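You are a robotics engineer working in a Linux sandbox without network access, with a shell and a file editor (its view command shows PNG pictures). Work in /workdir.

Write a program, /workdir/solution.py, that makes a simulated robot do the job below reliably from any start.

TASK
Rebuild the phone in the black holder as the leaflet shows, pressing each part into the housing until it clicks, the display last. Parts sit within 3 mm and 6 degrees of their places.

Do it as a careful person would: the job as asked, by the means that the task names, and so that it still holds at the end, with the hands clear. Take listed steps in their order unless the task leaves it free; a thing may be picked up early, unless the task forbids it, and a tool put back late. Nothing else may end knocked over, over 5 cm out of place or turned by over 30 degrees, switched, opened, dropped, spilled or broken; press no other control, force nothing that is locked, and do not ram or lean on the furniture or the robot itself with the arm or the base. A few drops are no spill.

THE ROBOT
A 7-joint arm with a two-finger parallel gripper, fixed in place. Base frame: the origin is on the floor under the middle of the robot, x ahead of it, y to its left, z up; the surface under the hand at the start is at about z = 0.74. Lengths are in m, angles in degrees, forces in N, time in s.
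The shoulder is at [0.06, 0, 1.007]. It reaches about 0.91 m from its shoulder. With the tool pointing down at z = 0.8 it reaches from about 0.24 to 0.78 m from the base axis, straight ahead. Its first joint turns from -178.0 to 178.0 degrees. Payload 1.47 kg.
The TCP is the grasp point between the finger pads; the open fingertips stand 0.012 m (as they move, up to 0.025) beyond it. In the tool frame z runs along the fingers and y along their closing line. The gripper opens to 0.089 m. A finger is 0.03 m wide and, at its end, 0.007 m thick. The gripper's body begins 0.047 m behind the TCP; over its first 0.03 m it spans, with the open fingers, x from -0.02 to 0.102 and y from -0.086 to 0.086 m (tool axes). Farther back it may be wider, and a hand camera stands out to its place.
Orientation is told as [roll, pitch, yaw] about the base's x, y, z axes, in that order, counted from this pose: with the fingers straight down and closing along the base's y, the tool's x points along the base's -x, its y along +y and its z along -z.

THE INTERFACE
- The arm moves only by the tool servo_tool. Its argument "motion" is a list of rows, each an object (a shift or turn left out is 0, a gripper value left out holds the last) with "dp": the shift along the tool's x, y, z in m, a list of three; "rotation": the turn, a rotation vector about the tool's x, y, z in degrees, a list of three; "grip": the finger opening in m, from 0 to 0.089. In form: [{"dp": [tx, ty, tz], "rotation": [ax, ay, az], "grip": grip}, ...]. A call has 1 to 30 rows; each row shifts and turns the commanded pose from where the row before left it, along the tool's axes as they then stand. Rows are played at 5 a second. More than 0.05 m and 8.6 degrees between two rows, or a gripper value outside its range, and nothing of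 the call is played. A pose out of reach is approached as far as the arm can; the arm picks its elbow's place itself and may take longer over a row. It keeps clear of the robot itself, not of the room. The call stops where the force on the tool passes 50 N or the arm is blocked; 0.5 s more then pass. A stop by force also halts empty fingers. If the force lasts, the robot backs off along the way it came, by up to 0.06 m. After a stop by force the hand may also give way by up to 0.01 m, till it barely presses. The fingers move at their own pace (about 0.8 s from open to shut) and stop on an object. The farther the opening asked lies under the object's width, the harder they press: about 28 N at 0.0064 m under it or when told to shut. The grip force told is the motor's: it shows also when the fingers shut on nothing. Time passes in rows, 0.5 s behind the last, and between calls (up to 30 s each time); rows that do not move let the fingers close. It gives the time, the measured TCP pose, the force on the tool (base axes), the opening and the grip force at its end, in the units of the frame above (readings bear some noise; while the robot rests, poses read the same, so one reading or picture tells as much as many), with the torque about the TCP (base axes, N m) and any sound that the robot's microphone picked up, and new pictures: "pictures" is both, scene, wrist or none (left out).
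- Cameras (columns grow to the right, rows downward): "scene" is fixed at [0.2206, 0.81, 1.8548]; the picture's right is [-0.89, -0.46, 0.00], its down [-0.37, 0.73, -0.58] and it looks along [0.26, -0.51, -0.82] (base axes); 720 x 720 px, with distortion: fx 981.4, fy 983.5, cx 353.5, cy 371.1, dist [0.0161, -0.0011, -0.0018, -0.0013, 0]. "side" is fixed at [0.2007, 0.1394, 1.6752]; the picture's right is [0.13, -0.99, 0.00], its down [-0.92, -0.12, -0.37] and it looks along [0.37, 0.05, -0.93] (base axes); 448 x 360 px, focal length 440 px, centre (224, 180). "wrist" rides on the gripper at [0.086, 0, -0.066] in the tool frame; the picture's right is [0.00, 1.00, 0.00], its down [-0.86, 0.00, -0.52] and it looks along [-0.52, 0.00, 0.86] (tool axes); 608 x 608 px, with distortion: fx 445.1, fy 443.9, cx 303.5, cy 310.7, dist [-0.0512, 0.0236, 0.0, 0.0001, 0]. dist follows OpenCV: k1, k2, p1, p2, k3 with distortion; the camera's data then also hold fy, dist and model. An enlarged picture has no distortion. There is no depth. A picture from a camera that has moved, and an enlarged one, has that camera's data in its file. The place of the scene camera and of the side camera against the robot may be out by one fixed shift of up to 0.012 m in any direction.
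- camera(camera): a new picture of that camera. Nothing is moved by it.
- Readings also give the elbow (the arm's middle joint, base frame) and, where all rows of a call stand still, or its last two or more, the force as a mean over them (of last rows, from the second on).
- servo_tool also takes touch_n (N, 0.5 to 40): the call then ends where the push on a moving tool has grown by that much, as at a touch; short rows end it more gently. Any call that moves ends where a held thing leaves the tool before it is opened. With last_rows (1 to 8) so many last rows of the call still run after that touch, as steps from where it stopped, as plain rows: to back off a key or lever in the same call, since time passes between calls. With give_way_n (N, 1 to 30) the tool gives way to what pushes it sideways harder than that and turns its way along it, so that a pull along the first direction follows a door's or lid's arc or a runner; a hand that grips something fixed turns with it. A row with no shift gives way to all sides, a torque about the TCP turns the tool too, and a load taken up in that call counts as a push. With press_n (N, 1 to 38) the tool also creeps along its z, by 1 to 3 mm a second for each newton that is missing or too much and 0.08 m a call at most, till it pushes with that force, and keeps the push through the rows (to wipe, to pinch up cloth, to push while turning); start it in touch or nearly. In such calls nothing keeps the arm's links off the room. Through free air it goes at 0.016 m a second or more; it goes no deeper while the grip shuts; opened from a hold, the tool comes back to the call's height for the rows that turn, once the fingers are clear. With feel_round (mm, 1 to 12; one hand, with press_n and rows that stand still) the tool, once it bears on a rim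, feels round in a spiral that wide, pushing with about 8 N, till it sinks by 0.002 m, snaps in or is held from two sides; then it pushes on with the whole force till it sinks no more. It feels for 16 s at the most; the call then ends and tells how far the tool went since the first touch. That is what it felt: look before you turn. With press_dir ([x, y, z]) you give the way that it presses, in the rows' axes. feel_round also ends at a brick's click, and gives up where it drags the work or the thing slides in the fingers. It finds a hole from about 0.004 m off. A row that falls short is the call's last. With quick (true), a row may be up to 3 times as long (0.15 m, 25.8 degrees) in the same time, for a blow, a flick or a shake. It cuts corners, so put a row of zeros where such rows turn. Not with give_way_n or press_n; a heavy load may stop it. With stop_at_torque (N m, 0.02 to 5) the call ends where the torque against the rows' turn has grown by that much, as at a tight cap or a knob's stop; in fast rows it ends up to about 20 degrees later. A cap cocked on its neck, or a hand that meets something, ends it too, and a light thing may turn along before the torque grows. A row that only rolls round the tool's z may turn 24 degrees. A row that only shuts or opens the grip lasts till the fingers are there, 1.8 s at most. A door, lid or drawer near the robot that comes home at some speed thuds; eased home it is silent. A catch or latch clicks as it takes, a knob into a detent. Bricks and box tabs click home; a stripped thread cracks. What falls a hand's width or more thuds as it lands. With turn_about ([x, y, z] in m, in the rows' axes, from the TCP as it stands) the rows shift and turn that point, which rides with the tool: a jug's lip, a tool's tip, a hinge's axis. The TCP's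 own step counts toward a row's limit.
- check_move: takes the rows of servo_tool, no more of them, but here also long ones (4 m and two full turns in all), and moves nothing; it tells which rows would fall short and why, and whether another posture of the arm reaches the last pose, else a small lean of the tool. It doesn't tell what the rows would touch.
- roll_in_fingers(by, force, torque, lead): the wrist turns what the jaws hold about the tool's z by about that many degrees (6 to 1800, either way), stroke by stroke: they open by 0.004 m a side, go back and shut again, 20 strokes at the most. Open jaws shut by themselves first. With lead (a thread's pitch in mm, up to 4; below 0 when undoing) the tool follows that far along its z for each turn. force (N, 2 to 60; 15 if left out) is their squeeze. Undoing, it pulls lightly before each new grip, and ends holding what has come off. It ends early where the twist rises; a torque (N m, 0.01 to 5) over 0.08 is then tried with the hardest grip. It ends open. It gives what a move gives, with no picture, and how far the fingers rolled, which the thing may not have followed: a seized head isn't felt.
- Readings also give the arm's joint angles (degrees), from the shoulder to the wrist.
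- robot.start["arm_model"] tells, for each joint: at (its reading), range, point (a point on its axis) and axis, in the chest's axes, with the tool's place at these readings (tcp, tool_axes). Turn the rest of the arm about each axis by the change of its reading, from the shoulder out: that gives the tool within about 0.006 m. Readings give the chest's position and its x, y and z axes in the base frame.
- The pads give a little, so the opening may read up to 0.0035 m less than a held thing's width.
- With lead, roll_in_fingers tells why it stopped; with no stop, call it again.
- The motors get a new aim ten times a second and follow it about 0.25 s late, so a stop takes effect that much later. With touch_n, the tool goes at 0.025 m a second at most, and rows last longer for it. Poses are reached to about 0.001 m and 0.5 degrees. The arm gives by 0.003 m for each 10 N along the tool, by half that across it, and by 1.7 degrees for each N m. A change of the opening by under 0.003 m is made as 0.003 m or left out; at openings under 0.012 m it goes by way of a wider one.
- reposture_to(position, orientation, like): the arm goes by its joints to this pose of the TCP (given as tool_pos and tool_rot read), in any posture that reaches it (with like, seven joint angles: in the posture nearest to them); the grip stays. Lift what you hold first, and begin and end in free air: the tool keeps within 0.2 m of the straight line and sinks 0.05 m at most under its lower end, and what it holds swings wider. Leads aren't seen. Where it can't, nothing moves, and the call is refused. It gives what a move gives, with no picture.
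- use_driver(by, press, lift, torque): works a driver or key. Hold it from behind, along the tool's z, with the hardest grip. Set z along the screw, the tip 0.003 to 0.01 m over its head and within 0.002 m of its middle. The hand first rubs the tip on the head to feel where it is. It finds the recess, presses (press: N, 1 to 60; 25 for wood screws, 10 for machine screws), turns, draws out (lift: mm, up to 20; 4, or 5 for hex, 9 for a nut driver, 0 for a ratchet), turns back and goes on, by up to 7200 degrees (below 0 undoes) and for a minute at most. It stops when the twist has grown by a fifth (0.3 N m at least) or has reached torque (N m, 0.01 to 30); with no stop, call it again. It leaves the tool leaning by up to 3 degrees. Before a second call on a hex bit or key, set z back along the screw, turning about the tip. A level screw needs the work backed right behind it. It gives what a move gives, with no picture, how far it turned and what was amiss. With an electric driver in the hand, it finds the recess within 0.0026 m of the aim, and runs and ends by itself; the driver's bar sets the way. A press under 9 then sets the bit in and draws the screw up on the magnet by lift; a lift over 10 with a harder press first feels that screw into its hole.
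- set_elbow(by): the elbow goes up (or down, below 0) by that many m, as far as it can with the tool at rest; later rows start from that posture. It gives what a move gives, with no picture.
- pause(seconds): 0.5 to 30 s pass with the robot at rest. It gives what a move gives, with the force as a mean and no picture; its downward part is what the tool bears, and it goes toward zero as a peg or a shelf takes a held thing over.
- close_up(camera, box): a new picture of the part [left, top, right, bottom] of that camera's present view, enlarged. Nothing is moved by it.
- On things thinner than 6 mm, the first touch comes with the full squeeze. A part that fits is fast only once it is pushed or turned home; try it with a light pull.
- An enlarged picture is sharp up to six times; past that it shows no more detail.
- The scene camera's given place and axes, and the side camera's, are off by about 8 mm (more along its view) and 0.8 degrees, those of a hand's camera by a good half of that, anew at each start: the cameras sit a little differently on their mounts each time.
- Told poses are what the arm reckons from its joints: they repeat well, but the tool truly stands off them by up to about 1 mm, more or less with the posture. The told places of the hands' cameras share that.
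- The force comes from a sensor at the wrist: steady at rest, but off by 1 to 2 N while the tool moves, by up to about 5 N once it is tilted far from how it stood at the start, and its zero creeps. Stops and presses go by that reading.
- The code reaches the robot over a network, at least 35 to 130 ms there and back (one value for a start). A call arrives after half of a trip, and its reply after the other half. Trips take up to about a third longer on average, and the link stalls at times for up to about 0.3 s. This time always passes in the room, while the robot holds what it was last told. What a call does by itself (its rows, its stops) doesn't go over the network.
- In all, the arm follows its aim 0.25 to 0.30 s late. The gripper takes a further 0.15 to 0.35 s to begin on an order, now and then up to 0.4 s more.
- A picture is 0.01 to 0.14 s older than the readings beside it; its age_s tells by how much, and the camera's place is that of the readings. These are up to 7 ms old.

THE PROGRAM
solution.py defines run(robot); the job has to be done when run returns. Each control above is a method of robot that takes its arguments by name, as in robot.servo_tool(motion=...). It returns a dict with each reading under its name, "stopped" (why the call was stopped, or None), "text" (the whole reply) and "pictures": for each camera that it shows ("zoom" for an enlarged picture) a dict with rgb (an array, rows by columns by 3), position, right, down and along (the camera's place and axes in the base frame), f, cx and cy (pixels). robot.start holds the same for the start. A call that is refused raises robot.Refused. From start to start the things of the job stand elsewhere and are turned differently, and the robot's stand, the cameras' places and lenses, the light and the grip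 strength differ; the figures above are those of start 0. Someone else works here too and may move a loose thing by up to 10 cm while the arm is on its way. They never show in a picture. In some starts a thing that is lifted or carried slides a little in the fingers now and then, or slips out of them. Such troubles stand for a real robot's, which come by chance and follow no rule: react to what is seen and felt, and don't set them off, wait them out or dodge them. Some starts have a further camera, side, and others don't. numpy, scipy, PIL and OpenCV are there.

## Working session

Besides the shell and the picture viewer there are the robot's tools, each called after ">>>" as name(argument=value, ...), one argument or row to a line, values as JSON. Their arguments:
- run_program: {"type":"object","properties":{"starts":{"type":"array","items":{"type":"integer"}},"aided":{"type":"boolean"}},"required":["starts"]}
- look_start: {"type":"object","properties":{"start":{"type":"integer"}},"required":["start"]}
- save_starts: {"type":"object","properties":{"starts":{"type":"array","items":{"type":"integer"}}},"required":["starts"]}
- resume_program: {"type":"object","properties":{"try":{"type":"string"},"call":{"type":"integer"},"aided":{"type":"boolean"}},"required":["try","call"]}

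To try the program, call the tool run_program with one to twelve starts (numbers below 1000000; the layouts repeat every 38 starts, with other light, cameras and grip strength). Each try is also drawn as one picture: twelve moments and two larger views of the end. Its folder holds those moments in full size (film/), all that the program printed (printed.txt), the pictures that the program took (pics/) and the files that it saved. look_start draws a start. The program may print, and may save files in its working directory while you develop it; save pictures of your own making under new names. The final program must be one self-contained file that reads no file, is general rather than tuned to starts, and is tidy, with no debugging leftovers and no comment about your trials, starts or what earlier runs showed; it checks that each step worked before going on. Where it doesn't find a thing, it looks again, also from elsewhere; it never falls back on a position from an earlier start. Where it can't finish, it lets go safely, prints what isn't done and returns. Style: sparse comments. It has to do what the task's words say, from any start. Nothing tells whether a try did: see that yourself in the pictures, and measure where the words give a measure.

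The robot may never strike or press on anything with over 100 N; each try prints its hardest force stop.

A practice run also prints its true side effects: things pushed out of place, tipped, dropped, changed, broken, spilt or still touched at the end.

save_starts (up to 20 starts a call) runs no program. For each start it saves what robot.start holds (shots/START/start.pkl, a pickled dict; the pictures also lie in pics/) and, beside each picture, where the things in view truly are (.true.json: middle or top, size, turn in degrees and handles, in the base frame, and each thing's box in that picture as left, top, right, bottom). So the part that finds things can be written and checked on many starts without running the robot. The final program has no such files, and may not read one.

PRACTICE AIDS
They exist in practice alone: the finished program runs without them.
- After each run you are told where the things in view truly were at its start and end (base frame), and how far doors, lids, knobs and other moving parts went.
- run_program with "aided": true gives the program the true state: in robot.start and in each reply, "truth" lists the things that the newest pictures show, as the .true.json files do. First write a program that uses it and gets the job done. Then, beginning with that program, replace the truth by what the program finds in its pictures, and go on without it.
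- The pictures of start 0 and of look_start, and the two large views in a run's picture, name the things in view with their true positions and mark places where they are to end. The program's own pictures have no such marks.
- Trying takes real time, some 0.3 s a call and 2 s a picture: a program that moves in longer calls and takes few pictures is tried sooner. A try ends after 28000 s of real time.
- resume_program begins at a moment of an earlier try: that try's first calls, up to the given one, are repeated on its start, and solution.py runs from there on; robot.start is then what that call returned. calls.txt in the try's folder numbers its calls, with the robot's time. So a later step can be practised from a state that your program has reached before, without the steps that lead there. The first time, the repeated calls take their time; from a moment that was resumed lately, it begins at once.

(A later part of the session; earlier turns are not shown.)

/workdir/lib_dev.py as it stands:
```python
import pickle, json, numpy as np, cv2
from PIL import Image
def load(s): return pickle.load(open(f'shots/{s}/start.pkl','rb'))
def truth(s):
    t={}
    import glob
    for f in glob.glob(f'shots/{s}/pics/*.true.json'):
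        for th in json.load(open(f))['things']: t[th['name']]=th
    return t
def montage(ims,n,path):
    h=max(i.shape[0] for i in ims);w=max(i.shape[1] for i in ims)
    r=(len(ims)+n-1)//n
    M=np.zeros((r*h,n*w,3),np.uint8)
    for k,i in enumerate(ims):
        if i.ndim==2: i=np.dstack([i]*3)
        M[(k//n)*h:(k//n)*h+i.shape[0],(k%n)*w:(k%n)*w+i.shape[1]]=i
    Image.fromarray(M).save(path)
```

View /workdir/m.png

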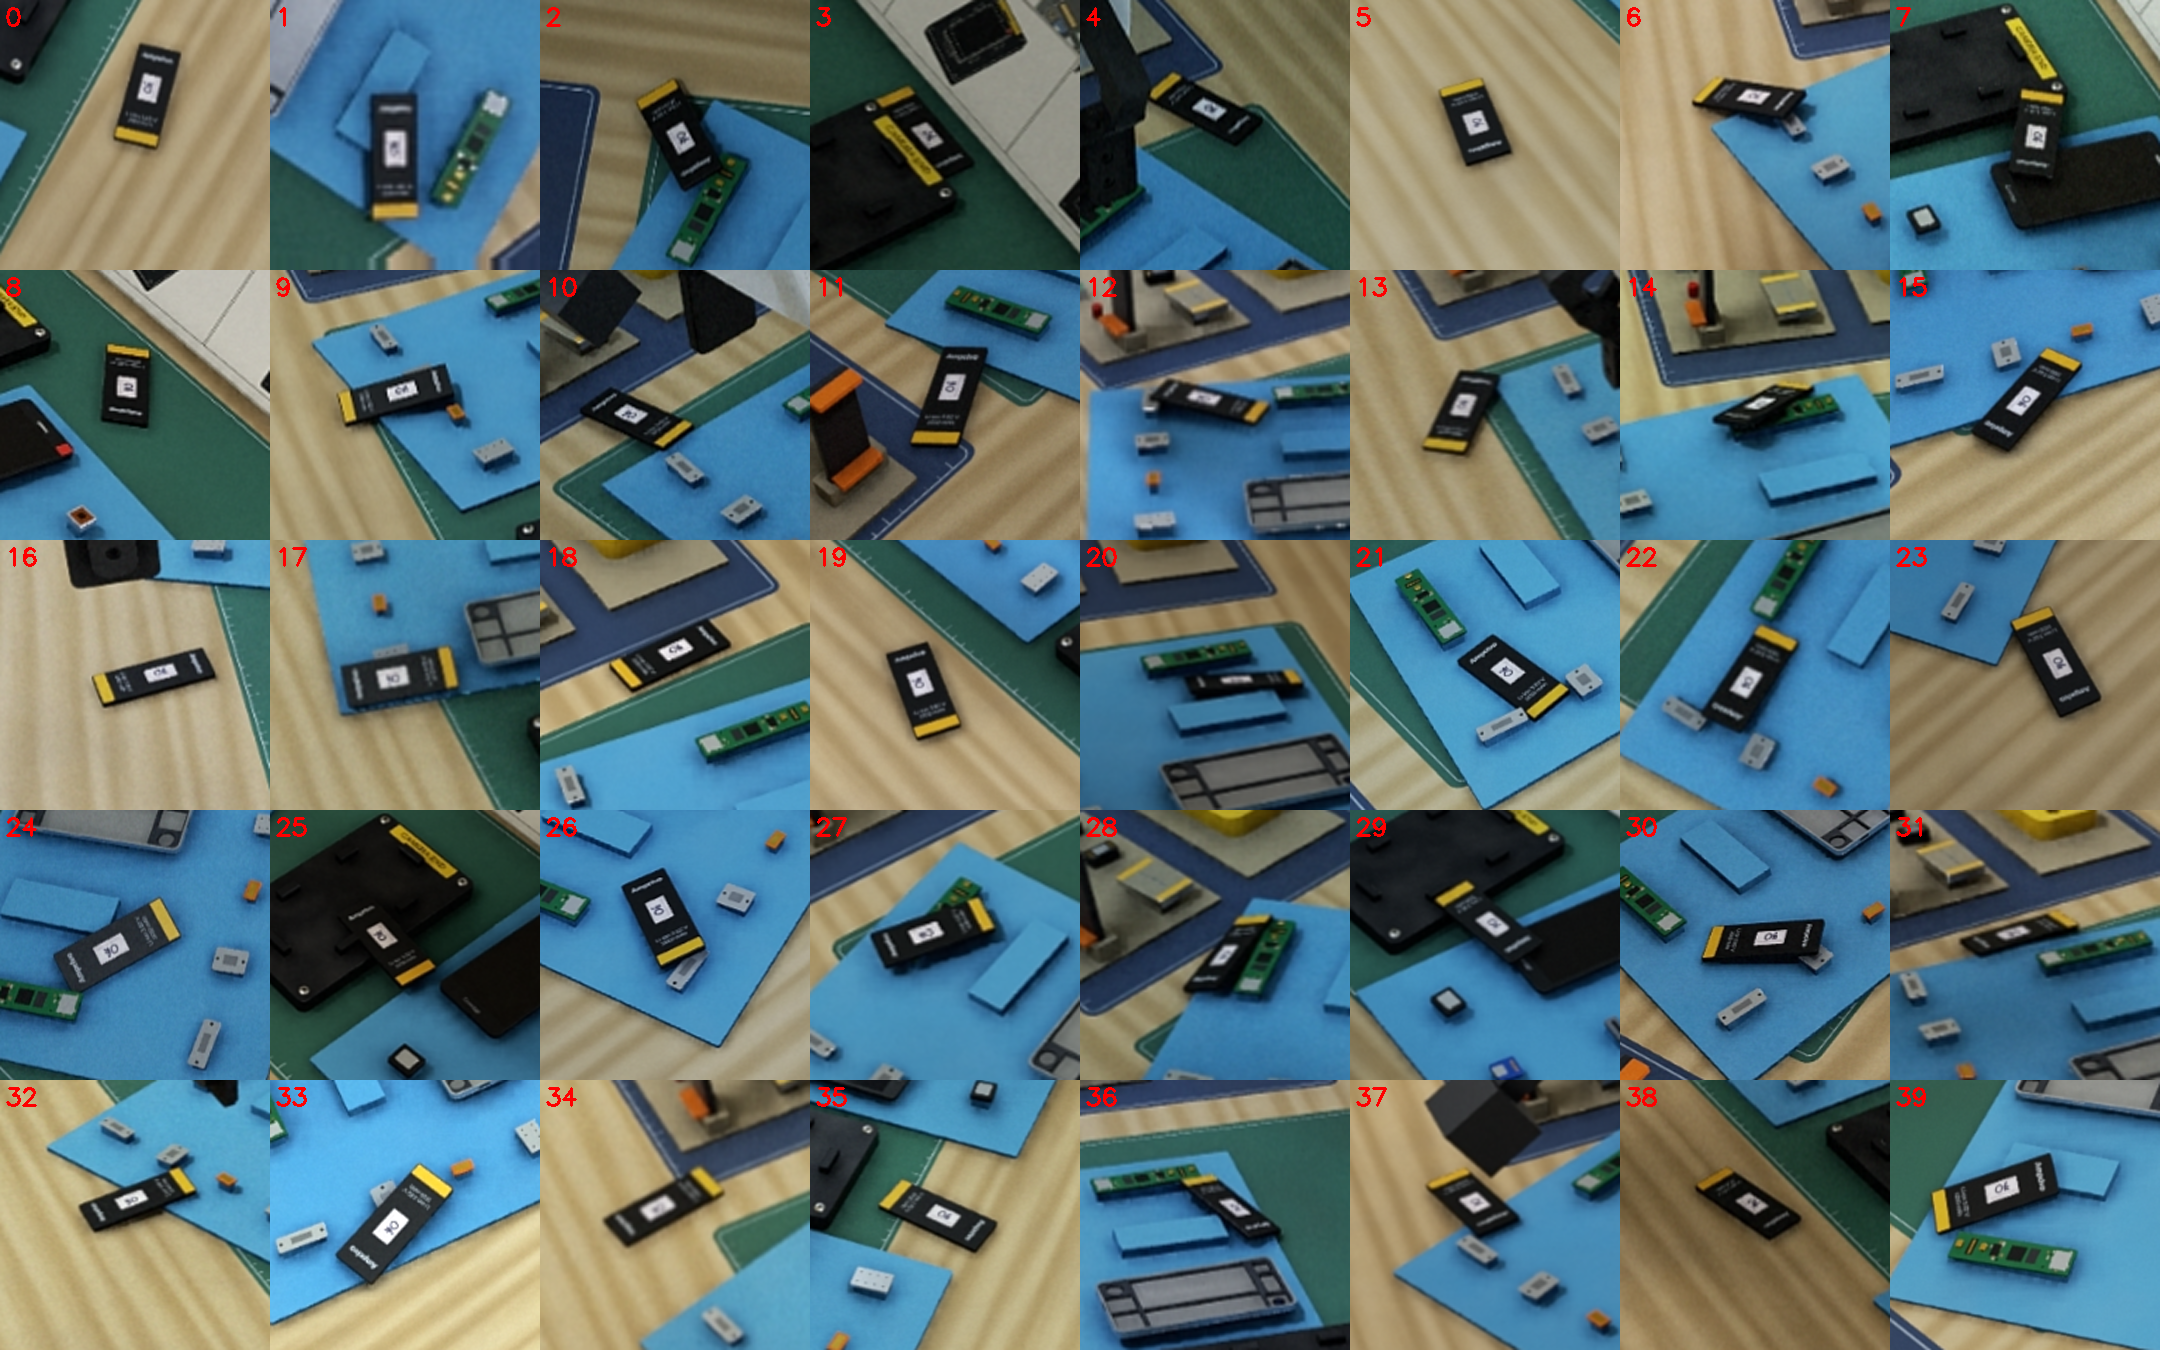

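```bash
mkdir -p /workdir/src; cd /workdir; cat > src/a_geom.py <<'E'
"""Rebuilds the phone in its holder. Lengths are in mm, angles in degrees, poses are 4x4 matrices."""
import itertools
from collections import namedtuple

import cv2
import numpy as np
from scipy.optimize import least_squares
from scipy.spatial.transform import Rotation


class Trouble(Exception):
    """A step did not work."""


# ---------------------------------------------------------------- geometry

def shift(x=0.0, y=0.0, z=0.0):
    pose = np.eye(4)
    pose[:3, 3] = x, y, z
    return pose


def turn(x=0.0, y=0.0, z=0.0):
    pose = np.eye(4)
    pose[:3, :3] = cv2.Rodrigues(np.radians([x, y, z], dtype=float))[0]
    return pose


def from_vector(v):
    return shift(*v[:3]) @ turn(*v[3:6])


def to_vector(pose):
    return np.r_[pose[:3, 3], Rotation.from_matrix(pose[:3, :3]).as_rotvec(degrees=True)]


def inv(pose):
    out = np.eye(4)
    out[:3, :3] = pose[:3, :3].T
    out[:3, 3] = -pose[:3, 3] @ pose[:3, :3]
    return out


def apply(pose, points):
    return np.asarray(points, float) @ pose[:3, :3].T + pose[:3, 3]


def norm(v):
    return np.linalg.norm(v, axis=-1)


def wrap(angle, period=360.0):
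    return (angle + period / 2) % period - period / 2


def heading(v):
    return np.degrees(np.arctan2(v[1], v[0]))


def yaw_of(pose):
    return heading(pose[:2, 0])


def tilt_of(pose):
    return np.degrees(np.arccos(min(1.0, abs(pose[2, 2]))))


def lying(x, y, z, yaw):
    return shift(x, y, z) @ turn(z=yaw)


def gap(a, b):
    """Distance and angle between two poses."""
    v = to_vector(inv(a) @ b)
    return norm(v[:3]), norm(v[3:])


def lattice(*axes):
    return np.stack(np.meshgrid(*axes, indexing="ij"), -1).reshape(-1, len(axes)).astype(float)


E
cat > src/d_hand.py <<'E'
# ---------------------------------------------------------------- the arm

DOWN = np.diag([-1.0, 1.0, -1.0, 1.0])
SHOULDER = np.array([60.0, 0.0, 1007.0])


def tip_length(opening):
    """How far the fingertips stand beyond the TCP at this opening."""
    return np.interp(opening, [0, 10, 20, 32, 45, 60, 75, 89], [23.6, 24.4, 24.5, 24.1, 22.8, 20.5, 16.6, 11.6])


def azimuth(point):
    return heading(point[:2] - SHOULDER[:2])


def twist_of(pose):
    """The wrist's turn: 0 with the hand camera on the far side, 180 at the last joint's end."""
    return wrap(heading(pose[:2, 1]) + 90 - azimuth(pose[:3, 3]))


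def upright(point, twist=0.0, lean=0.0):
    """A tool pose pointing down at this point, leaning outward by lean."""
    return shift(*point) @ turn(z=azimuth(np.asarray(point))) @ turn(y=-lean) @ turn(z=180 + twist) @ DOWN


class Hand:
    def __init__(self, robot):
        self.robot = robot
        self.heard = ""
        self.note(robot.start)
        self.aim = self.pose.copy()
        self.step_axes = turn(z=heading(robot.start["pictures"]["scene"]["right"]))

    def note(self, reply):
        self.reply = reply
        self.pose = shift(*np.multiply(reply["tool_pos"], 1000.0))
        self.pose[:3, :3] = Rotation.from_euler("xyz", reply["tool_rot"], degrees=True).as_matrix() @ DOWN[:3, :3]
        self.opening = reply["grip_width"] * 1000.0
        self.squeeze = reply["finger_force"]
        self.force = np.array(reply.get("mean force", reply["ft_force"]), float)
        self.stopped = reply["stopped"]
        self.heard += reply["text"]

    def play(self, poses, grip=None, **options):
        """Runs through the poses, one a row. Returns whether it got to the end."""
        for first in range(0, len(poses), 30):
            rows, last = [], self.aim
            for pose in poses[first:first + 30]:
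                v = to_vector(inv(last) @ pose)
                rows.append({"dp": (v[:3] / 1000).tolist(), "rotation": v[3:].tolist()})
                last = pose
            if grip is not None and first == 0:
                rows[0]["grip"] = float(np.clip(grip, 0, 89)) / 1000
            self.note(self.robot.servo_tool(motion=rows, **options))
            if self.stopped:
                way = last[:3, 3] - self.aim[:3, 3]
                way /= max(norm(way), 1e-9)
                self.aim = shift(*way * (way @ (self.pose[:3, 3] - self.aim[:3, 3]))) @ self.aim
            else:
                self.aim = last
            off, angle = gap(self.aim, self.pose)
            if off > 1.5 + 0.4 * norm(self.force) or angle > 1.5:
                self.aim = self.pose.copy()
                return False
            if self.stopped:
                return False
        return True

    def line(self, goal, step=40.0, start=None):
        start = self.aim if start is None else start
        v = to_vector(inv(start) @ goal)
        n = int(max(norm(v[:3]) / step, norm(v[3:]) / 8.0) - 1e-6) + 1
        return [start @ from_vector(v * k / n) for k in range(1, n + 1)]

    def move(self, goal, step=40.0, **options):
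        return self.play(self.line(goal, step), **options)

    def settle(self, goal, **options):
        """Comes to rest exactly at goal; the last step exceeds the arm's smallest step on every axis."""
        axes = self.step_axes[:3, :3]
        before = shift(*goal[:3, 3] + axes @ [2.6, 2.6, 2.6]) @ turn(*axes @ [1.3, 1.3, 1.3]) @ shift(*-goal[:3, 3]) @ goal
        return self.play(self.line(before) + [before, goal, goal, goal], **options)

    def grip(self, opening):
        self.play([self.aim] * 3, grip=opening)

    def reposture(self, goal):
        angles = Rotation.from_matrix((goal @ DOWN)[:3, :3]).as_euler("xyz", degrees=True)
        like = [float(azimuth(goal[:3, 3])), 10, 0, 100, 0, 70, float(-twist_of(goal))]
        self.note(self.robot.reposture_to(position=(goal[:3, 3] / 1000).tolist(), orientation=angles.tolist(), like=like))
        self.aim = self.pose.copy()


E
cat > dev.py <<'E'
import pickle
KN={'stopped', 'text', 'time_s', 'tool_pos', 'tool_rot', 'ft_force', 'moment', 'grip_width', 'finger_force', 'joint angles', 'elbow', 'chest position', 'chest axes', 'truth', 'pictures', 'arm_model',"joints allow a turn about the tool's z of",'mean force'}
np.set_printoptions(precision=2,suppress=True,linewidth=200)
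def show(h,tag='',j=False):
    r=h.reply
    print(tag,r['time_s'],h.pose[:3,3],'err',to_vector(inv(h.aim)@h.pose),'F',h.force,'M',r['moment'],'g',round(h.opening,1),h.squeeze,r['joint angles'] if j else '',(r['stopped'] or '')[:60],{k:v for k,v in r.items() if k not in KN} or '')
E
cat > t5.py <<'E'
CAM=np.eye(4);CAM[:3,3]=[86.5,0,-67];CAM[:3,:3]=np.array([[0,1,0],[-0.8559,0,-0.517],[-0.517,0,0.8559]]).T
CAM=CAM@from_vector([-3.4,-.7,-8,-.72,.58,-.7])
def run(robot):
    h=Hand(robot); show(h,'start',1)
    h.reposture(upright([520,-100,950])); show(h,'rep',1); print(h.reply['text'])
    def view(P,tw,lean,d,ang,size,name,pitch=0):
        R=upright(P,tw,lean)@turn(y=pitch); ray=R[:3,:3]@[-np.sin(np.radians(ang)),0,np.cos(np.radians(ang))]
        g=R.copy(); g[:3,3]=np.array(P)-ray*d-R[:3,:3]@CAM[:3,3]
        if abs(twist_of(g)-twist_of(h.aim))>150: h.move(upright(h.aim[:3,3],(twist_of(g)+twist_of(h.aim))/2))
        h.settle(g); show(h,name,1)
        zoom(P,size,name)
    def zoom(P,size,name):
        c=apply(inv(h.pose@CAM),P); u,v=445*c[:2]/c[2]+304; k=min(303,max(51,445*size/2/c[2]))
        u=np.clip(u,k,608-k);v=np.clip(v,k,608-k)
        z=dict(robot.close_up(camera='wrist',box=[int(u-k),int(v-k),int(u-k)+int(2*k),int(v-k)+int(2*k)])['pictures']['zoom'])
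        z['tool']=h.pose;z['aim']=h.aim;z['joints']=h.reply['joint angles'];z['opening']=h.opening
        pickle.dump(z,open(name+'.pkl','wb'))
    P=[609,-108,752]
    for k,(tw,lean,d,ang) in enumerate([(-135,0,230,22),(-90,0,200,22),(-90,20,240,20),(-45,0,220,25),(0,0,220,22),(0,25,230,20),(0,25,340,15),(45,10,220,22),(90,0,200,22),(90,-15,240,20),(135,0,230,22)]):
        view(P,tw,lean,d,ang,225,f'holder{k}')
    H=lying(684,10,754,-87)
    for k,(tw,lean,ang) in enumerate([(90,0,10),(90,0,38),(0,20,20),(-90,0,38)]):
        view(H[:3,3],tw,lean,180,ang,150,f'housing{k}')
        if k!=3:
            for j,y in enumerate((-45,45)): zoom(apply(H,[0,y,0]),70,f'housing{k}_{j}')
    view([686,165,753],-90,0,150,35,95,'main0',pitch=10)
    view([686,165,753],0,20,150,15,95,'main1')
    view([598,-244,752],-90,0,150,38,140,'display0',pitch=22)
    view([598,-244,752],0,20,200,15,150,'display1')
    h.move(upright([560,-110,960],0))
    h.settle(upright([640,-110,930],0,85)); show(h,'leaf',1)
    zoom([879,-110,873],400,'leaf')
    zoom([870,-160,855],110,'leaf7');zoom([870,-255,855],110,'leaf8');zoom([830,30,785],110,'leaf9')
    print([t for t in robot.camera(camera='side')['truth'] if 'leaf' in t['name'] or 'hold' in t['name']])
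E
cat src/a_geom.py src/d_hand.py dev.py t5.py > solution.py
```

```text
(no output)
```

>>> run_program(
  starts=[19],
  aided=true,
)

```text
start 19: the program ran to its end; ended at 70 s after 52 calls; force stops 0; side effects: none; picture: runs/008_start19/film.png
truly, at the start (base frame, m): phone housing middle [0.684, 0.01, 0.755], turned -87.0 degrees; main board middle [0.686, 0.165, 0.754], turned -87.0 degrees; flat battery middle [0.433, -0.02, 0.742], turned -21.0 degrees; main camera middle [0.634, -0.323, 0.754], turned -80.0 degrees; earpiece middle [0.564, -0.328, 0.754], turned -90.0 degrees; selfie camera middle [0.638, -0.378, 0.754], turned -91.0 degrees; loudspeaker middle [0.474, -0.255, 0.754], turned -81.0 degrees; charging module middle [0.479, -0.324, 0.754], turned -92.0 degrees; vibration motor middle [0.568, -0.383, 0.754], turned -86.0 degrees; shield can middle [0.559, -0.003, 0.753], turned -85.0 degrees; display link middle [0.558, 0.052, 0.753], turned -94.0 degrees; link cover middle [0.557, 0.107, 0.752], turned -86.0 degrees; motor bracket middle [0.555, 0.167, 0.752], turned -93.0 degrees; display panel middle [0.598, -0.244, 0.752], turned -88.0 degrees; small parts board middle [0.558, -0.309, 0.746], turned -86.0 degrees
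truly, at the end (base frame, m): phone housing middle [0.684, 0.01, 0.755], turned -87.0 degrees; main board middle [0.686, 0.165, 0.754], turned -87.0 degrees; flat battery middle [0.433, -0.02, 0.742], turned -21.0 degrees; main camera middle [0.634, -0.323, 0.754], turned -80.0 degrees; earpiece middle [0.564, -0.328, 0.754], turned -90.0 degrees; selfie camera middle [0.638, -0.378, 0.754], turned -91.0 degrees; loudspeaker middle [0.474, -0.255, 0.754], turned -81.0 degrees; charging module middle [0.479, -0.324, 0.754], turned -92.0 degrees; vibration motor middle [0.568, -0.383, 0.754], turned -86.0 degrees; shield can middle [0.559, -0.003, 0.753], turned -85.0 degrees; link cover middle [0.557, 0.107, 0.752], turned -86.0 degrees; motor bracket middle [0.555, 0.167, 0.752], turned -93.0 degrees; display panel middle [0.598, -0.244, 0.752], turned -88.0 degrees; phone leaflet middle [0.879, -0.11, 0.873], turned -90.0 degrees; large parts board middle [0.637, 0.084, 0.746], turned -89.0 degrees; small parts board middle [0.558, -0.309, 0.746], turned -86.0 degrees
0.02, 0.02, 0.01] g 88.8 0.1 [-17.0, -20.4, 5.1, 144.3, 4.6, 30.9, -4.2]  
holder7 26.8 [ 581.7 -112.   880.3] err [-0.04  0.74 -0.37 -0.08  0.26 -0.06] F [-0.12 -0.16 -0.05] M [0.03, -0.01, 0.0] g 88.8 0.0 [-12.0, 11.5, -0.2, 121.0, 0.5, 37.3, -46.5]  
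holder8 29.6 [ 608.4 -125.3  864.5] err [-0.78 -0.65 -0.55  0.    0.2  -0.13] F [ 0.07 -0.13  0.01] M [0.02, 0.02, 0.0] g 88.8 0.0 [-17.6, 23.8, 5.3, 103.0, -2.5, 53.3, -90.3]  
holder9 31.6 [ 648.8 -126.   899. ] err [-0.83 -0.37 -0.96 -0.3   0.21  0.02] F [-0.33  0.1  -0.32] M [0.0, -0.03, 0.0] g 88.8 0.0 [-15.0, 44.0, 4.9, 62.8, -3.2, 88.0, -89.3]  
holder10 34.6 [ 614.6 -111.   892.1] err [-0.54 -0.42 -0.33 -0.3  -0.2   0.07] F [-0.1   0.09 -0.06] M [0.0, -0.03, 0.0] g 88.8 0.1 [-23.4, 22.5, 13.8, 100.9, -6.2, 57.0, -131.0]  
housing0 37.0 [687.9 -50.5 858.8] err [-0.58 -0.47 -1.02 -0.2  -0.1   0.12] F [ 0.05 -0.04  0.07] M [0.0, 0.03, 0.0] g 88.8 0.0 [-10.9, 37.2, 8.5, 83.2, -6.0, 59.9, -91.9]  
housing1 39.5 [686.1  29.3 823.7] err [0. 0. 0. 0. 0. 0.] F [-0.12 -0.23 -0.04] M [0.04, -0.02, 0.0] g 88.8 0.1 [-4.6, 39.2, 9.5, 85.9, -7.1, 55.3, -84.1]  
housing2 43.7 [623.9   5.7 833.9] err [ 0.47 -0.06  0.    0.16 -0.2   0.11] F [-0.15 -0.25  0.08] M [0.04, -0.02, 0.01] g 88.8 0.1 [8.2, 18.5, -7.3, 124.8, 7.5, 17.2, -5.9]  
housing3 48.0 [681.9  -9.3 822.8] err [-0.32 -0.99 -0.44  0.    0.    0.02] F [-0.07 -0.17 -0.14] M [0.02, -0.01, 0.0] g 88.8 0.1 [18.1, 40.9, -24.8, 86.9, 19.2, 56.5, 77.0]  
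main0 50.7 [680.3 177.6 801.3] err [ 0.16 -1.1  -0.55 -0.01 -0.    0.07] F [-0.17  0.06 -0.2 ] M [0.0, -0.02, -0.01] g 88.8 0.1 [35.8, 47.9, -23.9, 79.0, 9.0, 56.8, 89.4]  
main1 54.7 [616.7 143.9 802.3] err [ 1.25 -0.66  0.32 -0.29 -0.1  -0.03] F [-0.09  0.02 -0.1 ] M [0.0, 0.01, 0.0] g 88.8 0.1 [12.8, 24.1, 1.5, 122.8, -2.7, 13.3, 1.8]  
display0 59.5 [ 602.2 -228.   794.6] err [-0.27 -0.62 -0.89 -0.13 -0.3  -0.18] F [ 0.19  0.61 -0.07] M [-0.09, 0.04, -0.03] g 88.8 0.2 [19.2, 46.9, -43.6, 95.7, 11.4, 51.2, 91.7]  
display1 63.6 [ 526.  -214.7  851.4] err [ 0.48 -0.35 -0.27 -0.    0.1   0.  ] F [ 0.19 -0.07  0.03] M [0.01, 0.07, -0.02] g 88.8 0.0 [-4.6, 8.7, -19.4, 135.8, 9.1, 16.0, -7.2]  
leaf 69.7 [ 640.8 -110.1  930.6] err [ 0.67 -0.05  0.75  0.14 -0.1  -0.03] F [-0.42  0.38 -0.48] M [-0.02, -0.04, -0.08] g 88.8 0.1 [-40.9, 43.7, 34.1, 135.6, -1.9, -77.6, -22.7]  
[{'name': 'phone leaflet', 'centre': [0.879, -0.11, 0.873], 'size': [0.42, 0.193, 0.265], 'yaw': -90.0, 'tilt': 0, 'foot_top_z': [0.74, 1.005]}]
```

```bash
cd /workdir; cat runs/008_start19/printed.txt | cut -c1-250; grep -ho '{"name": "phone leaflet[^}]*}' shots/*/pics/*.true.json | head -3;  grep -ho '"name": "[^"]*"' shots/*/pics/*.true.json | sort | uniq -c | sort -rn | head -40 | tr '\n' ' '; python3 -c "
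from lib_dev import *
L=lambda n:pickle.load(open(f'runs/008_start19/{n}.pkl','rb'))['rgb']
montage([L(n) for n in 'housing1_0 housing1_1 housing2_1 main0 display0 leaf7 leaf8 leaf9'.split()],4,'m.png')
"
```

```text
start 0.0 [ 376.  -108.2 1065.5] err [0. 0. 0. 0. 0. 0.] F [0. 0. 0.] M [0.0, 0.0, 0.0] g 88.8 0.0 [-92.4, -51.5, 46.6, 124.4, 34.7, 95.4, 124.5]  
rep 3.4 [520.5 -99.6 950.1] err [0. 0. 0. 0. 0. 0.] F [ 0.  -0.3  0. ] M [0.04, 0.0, 0.0] g 88.8 0.1 [-17.6, 1.3, 5.4, 118.3, 0.0, 60.5, -0.1]  
time_s: 3.4
tool_pos: [0.5205, -0.0996, 0.9501]
tool_rot: [-0.1, -0.1, 167.8]
ft_force: [0.0, -0.3, 0.0]
moment: [0.04, 0.0, 0.0]
grip_width: 0.0888
finger_force: 0.1
joint angles: [-17.6, 1.3, 5.4, 118.3, 0.0, 60.5, -0.1]
elbow: [0.1178, -0.013, 1.299]
chest position: [0.0001, 0.0, 1.007]
chest axes: [[1.0, 0.0, 0.0], [0.0, 1.0, 0.0], [0.0, 0.0, 1.0]]
holder0 8.3 [ 610.7 -102.8  892.4] err [ 0.77 -0.03 -0.63 -0.1  -0.3   0.07] F [ 0.19 -0.1  -0.21] M [0.04, 0.04, 0.0] g 88.8 0.0 [-0.9, 21.5, -11.2, 102.0, 5.2, 56.9, 132.0]  
holder1 11.1 [608.7 -92.3 864.2] err [ 0.97 -0.08 -0.25  0.2  -0.2   0.17] F [ 0.25 -0.05  0.04] M [-0.01, 0.04, 0.0] g 88.8 0.1 [-5.4, 22.6, -4.7, 105.0, 2.5, 52.4, 90.0]  
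holder2 13.2 [556.5 -88.6 894. ] err [ 0.25 -0.04 -0.29  0.1  -0.07  0.1 ] F [ 0.19 -0.28 -0.21] M [0.04, 0.02, 0.01] g 88.8 0.0 [-5.3, 1.2, -4.8, 136.0, -0.4, 22.7, 91.5]  
holder3 16.2 [ 606.7 -112.3  878.7] err [ 0.55  0.91 -0.8   0.3  -0.1  -0.03] F [ 0.19  0.22 -0.16] M [-0.05, 0.05, 0.01] g 88.8 0.1 [-9.7, 21.7, -2.2, 103.6, 1.4, 54.6, 43.6]  
holder4 19.1 [ 599.2 -110.3  882.8] err [-0.35  0.75 -0.3   0.2   0.1   0.07] F [ 0.13 -0.01  0.27] M [-0.02, 0.03, 0.0] g 88.8 0.0 [-15.1, 20.0, 3.9, 105.3, -1.4, 54.6, 0.5]  
holder5 21.5 [537.1 -98.6 876.1] err [-0.57  1.26 -0.41  0.21  0.4  -0.03] F [-0.17 -0.23  0.17] M [0.05, 0.02, 0.02] g 88.8 0.1 [-17.1, -0.3, 5.5, 144.8, 2.1, 10.2, -2.5]  
holder6 23.7 [499.2 -91.  982. ] err [-0.18  1.11 -0.44  0.31  0.2  -0.03] F [ 0.07 -0.03 -0.03] M [0.02, 0.02, 0.01] g 88.8 0.1 [-17.0, -20.4, 5.1, 144.3, 4.6, 30.9, -4.2]  
holder7 26.8 [ 581.7 -112.   880.3] err [-0.04  0.74 -0.37 -0.08  0.26 -0.06] F [-0.12 -0.16 -0.05] M [0.03, -0.01, 0.0] g 88.8 0.0 [-12.0, 11.5, -0.2, 121.0, 0.5, 37.3, -46.5]  
holder8 29.6 [ 608.4 -125.3  864.5] err [-0.78 -0.65 -0.55  0.    0.2  -0.13] F [ 0.07 -0.13  0.01] M [0.02, 0.02, 0.0] g 88.8 0.0 [-17.6, 23.8, 5.3, 103.0, -2.5, 53.3, -90.3]  
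holder9 31.6 [ 648.8 -126.   899. ] err [-0.83 -0.37 -0.96 -0.3   0.21  0.02] F [-0.33  0.1  -0.32] M [0.0, -0.03, 0.0] g 88.8 0.0 [-15.0, 44.0, 4.9, 62.8, -3.2, 88.0, -89.3]  
holder10 34.6 [ 614.6 -111.   892.1] err [-0.54 -0.42 -0.33 -0.3  -0.2   0.07] F [-0.1   0.09 -0.06] M [0.0, -0.03, 0.0] g 88.8 0.1 [-23.4, 22.5, 13.8, 100.9, -6.2, 57.0, -131.0]  
housing0 37.0 [687.9 -50.5 858.8] err [-0.58 -0.47 -1.02 -0.2  -0.1   0.12] F [ 0.05 -0.04  0.07] M [0.0, 0.03, 0.0] g 88.8 0.0 [-10.9, 37.2, 8.5, 83.2, -6.0, 59.9, -91.9]  
housing1 39.5 [686.1  29.3 823.7] err [0. 0. 0. 0. 0. 0.] F [-0.12 -0.23 -0.04] M [0.04, -0.02, 0.0] g 88.8 0.1 [-4.6, 39.2, 9.5, 85.9, -7.1, 55.3, -84.1]  
housing2 43.7 [623.9   5.7 833.9] err [ 0.47 -0.06  0.    0.16 -0.2   0.11] F [-0.15 -0.25  0.08] M [0.04, -0.02, 0.01] g 88.8 0.1 [8.2, 18.5, -7.3, 124.8, 7.5, 17.2, -5.9]  
housing3 48.0 [681.9  -9.3 822.8] err [-0.32 -0.99 -0.44  0.    0.    0.02] F [-0.07 -0.17 -0.14] M [0.02, -0.01, 0.0] g 88.8 0.1 [18.1, 40.9, -24.8, 86.9, 19.2, 56.5, 77.0]  
main0 50.7 [680.3 177.6 801.3] err [ 0.16 -1.1  -0.55 -0.01 -0.    0.07] F [-0.17  0.06 -0.2 ] M [0.0, -0.02, -0.01] g 88.8 0.1 [35.8, 47.9, -23.9, 79.0, 9.0, 56.8, 89.4]  
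main1 54.7 [616.7 143.9 802.3] err [ 1.25 -0.66  0.32 -0.29 -0.1  -0.03] F [-0.09  0.02 -0.1 ] M [0.0, 0.01, 0.0] g 88.8 0.1 [12.8, 24.1, 1.5, 122.8, -2.7, 13.3, 1.8]  
display0 59.5 [ 602.2 -228.   794.6] err [-0.27 -0.62 -0.89 -0.13 -0.3  -0.18] F [ 0.19  0.61 -0.07] M [-0.09, 0.04, -0.03] g 88.8 0.2 [19.2, 46.9, -43.6, 95.7, 11.4, 51.2, 91.7]  
display1 63.6 [ 526.  -214.7  851.4] err [ 0.48 -0.35 -0.27 -0.    0.1   0.  ] F [ 0.19 -0.07  0.03] M [0.01, 0.07, -0.02] g 88.8 0.0 [-4.6, 8.7, -19.4, 135.8, 9.1, 16.0, -7.2]  
leaf 69.7 [ 640.8 -110.1  930.6] err [ 0.67 -0.05  0.75  0.14 -0.1  -0.03] F [-0.42  0.38 -0.48] M [-0.02, -0.04, -0.08] g 88.8 0.1 [-40.9, 43.7, 34.1, 135.6, -1.9, -77.6, -22.7]  
[{'name': 'phone leaflet', 'centre': [0.879, -0.11, 0.873], 'size': [0.42, 0.193, 0.265], 'yaw': -90.0, 'tilt': 0, 'foot_top_z': [0.74, 1.005]}]
{"name": "phone leaflet", "centre": [0.84, 0.128, 0.873], "size": [0.42, 0.193, 0.265], "yaw": -91.0, "tilt": 0, "foot_top_z": [0.74, 1.005], "box": [419, 57, 727, 537]}
{"name": "phone leaflet", "centre": [0.84, 0.128, 0.873], "size": [0.42, 0.193, 0.265], "yaw": -91.0, "tilt": 0, "foot_top_z": [0.74, 1.005], "box": [46, 0, 254, 152]}
{"name": "phone leaflet", "centre": [0.84, 0.128, 0.873], "size": [0.42, 0.193, 0.265], "yaw": -91.0, "tilt": 0, "foot_top_z": [0.74, 1.005], "box": [114, 430, 524, 625]}
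    120 "name": "vibration motor"     120 "name": "shield can"     120 "name": "selfie camera"     120 "name": "phone housing"     120 "name": "motor bracket"     120 "name": "main camera"     120 "name": "main board"     120 "name": "loudspeaker"     120 "name": "link cover"     120 "name": "flat battery"     120 "name": "earpiece"     120 "name": "display panel"     120 "name": "display link"     120 "name": "charging module"      72 "name": "small parts board"      45 "name": "large parts board"      24 "name": "green wide plug"      18 "name": "phone clip"       6 "name": "red cased phone"       6 "name": "red button"       3 "name": "phone leaflet"       3 "name": "green usb cable"       3 "name": "green narrow plug" 
```

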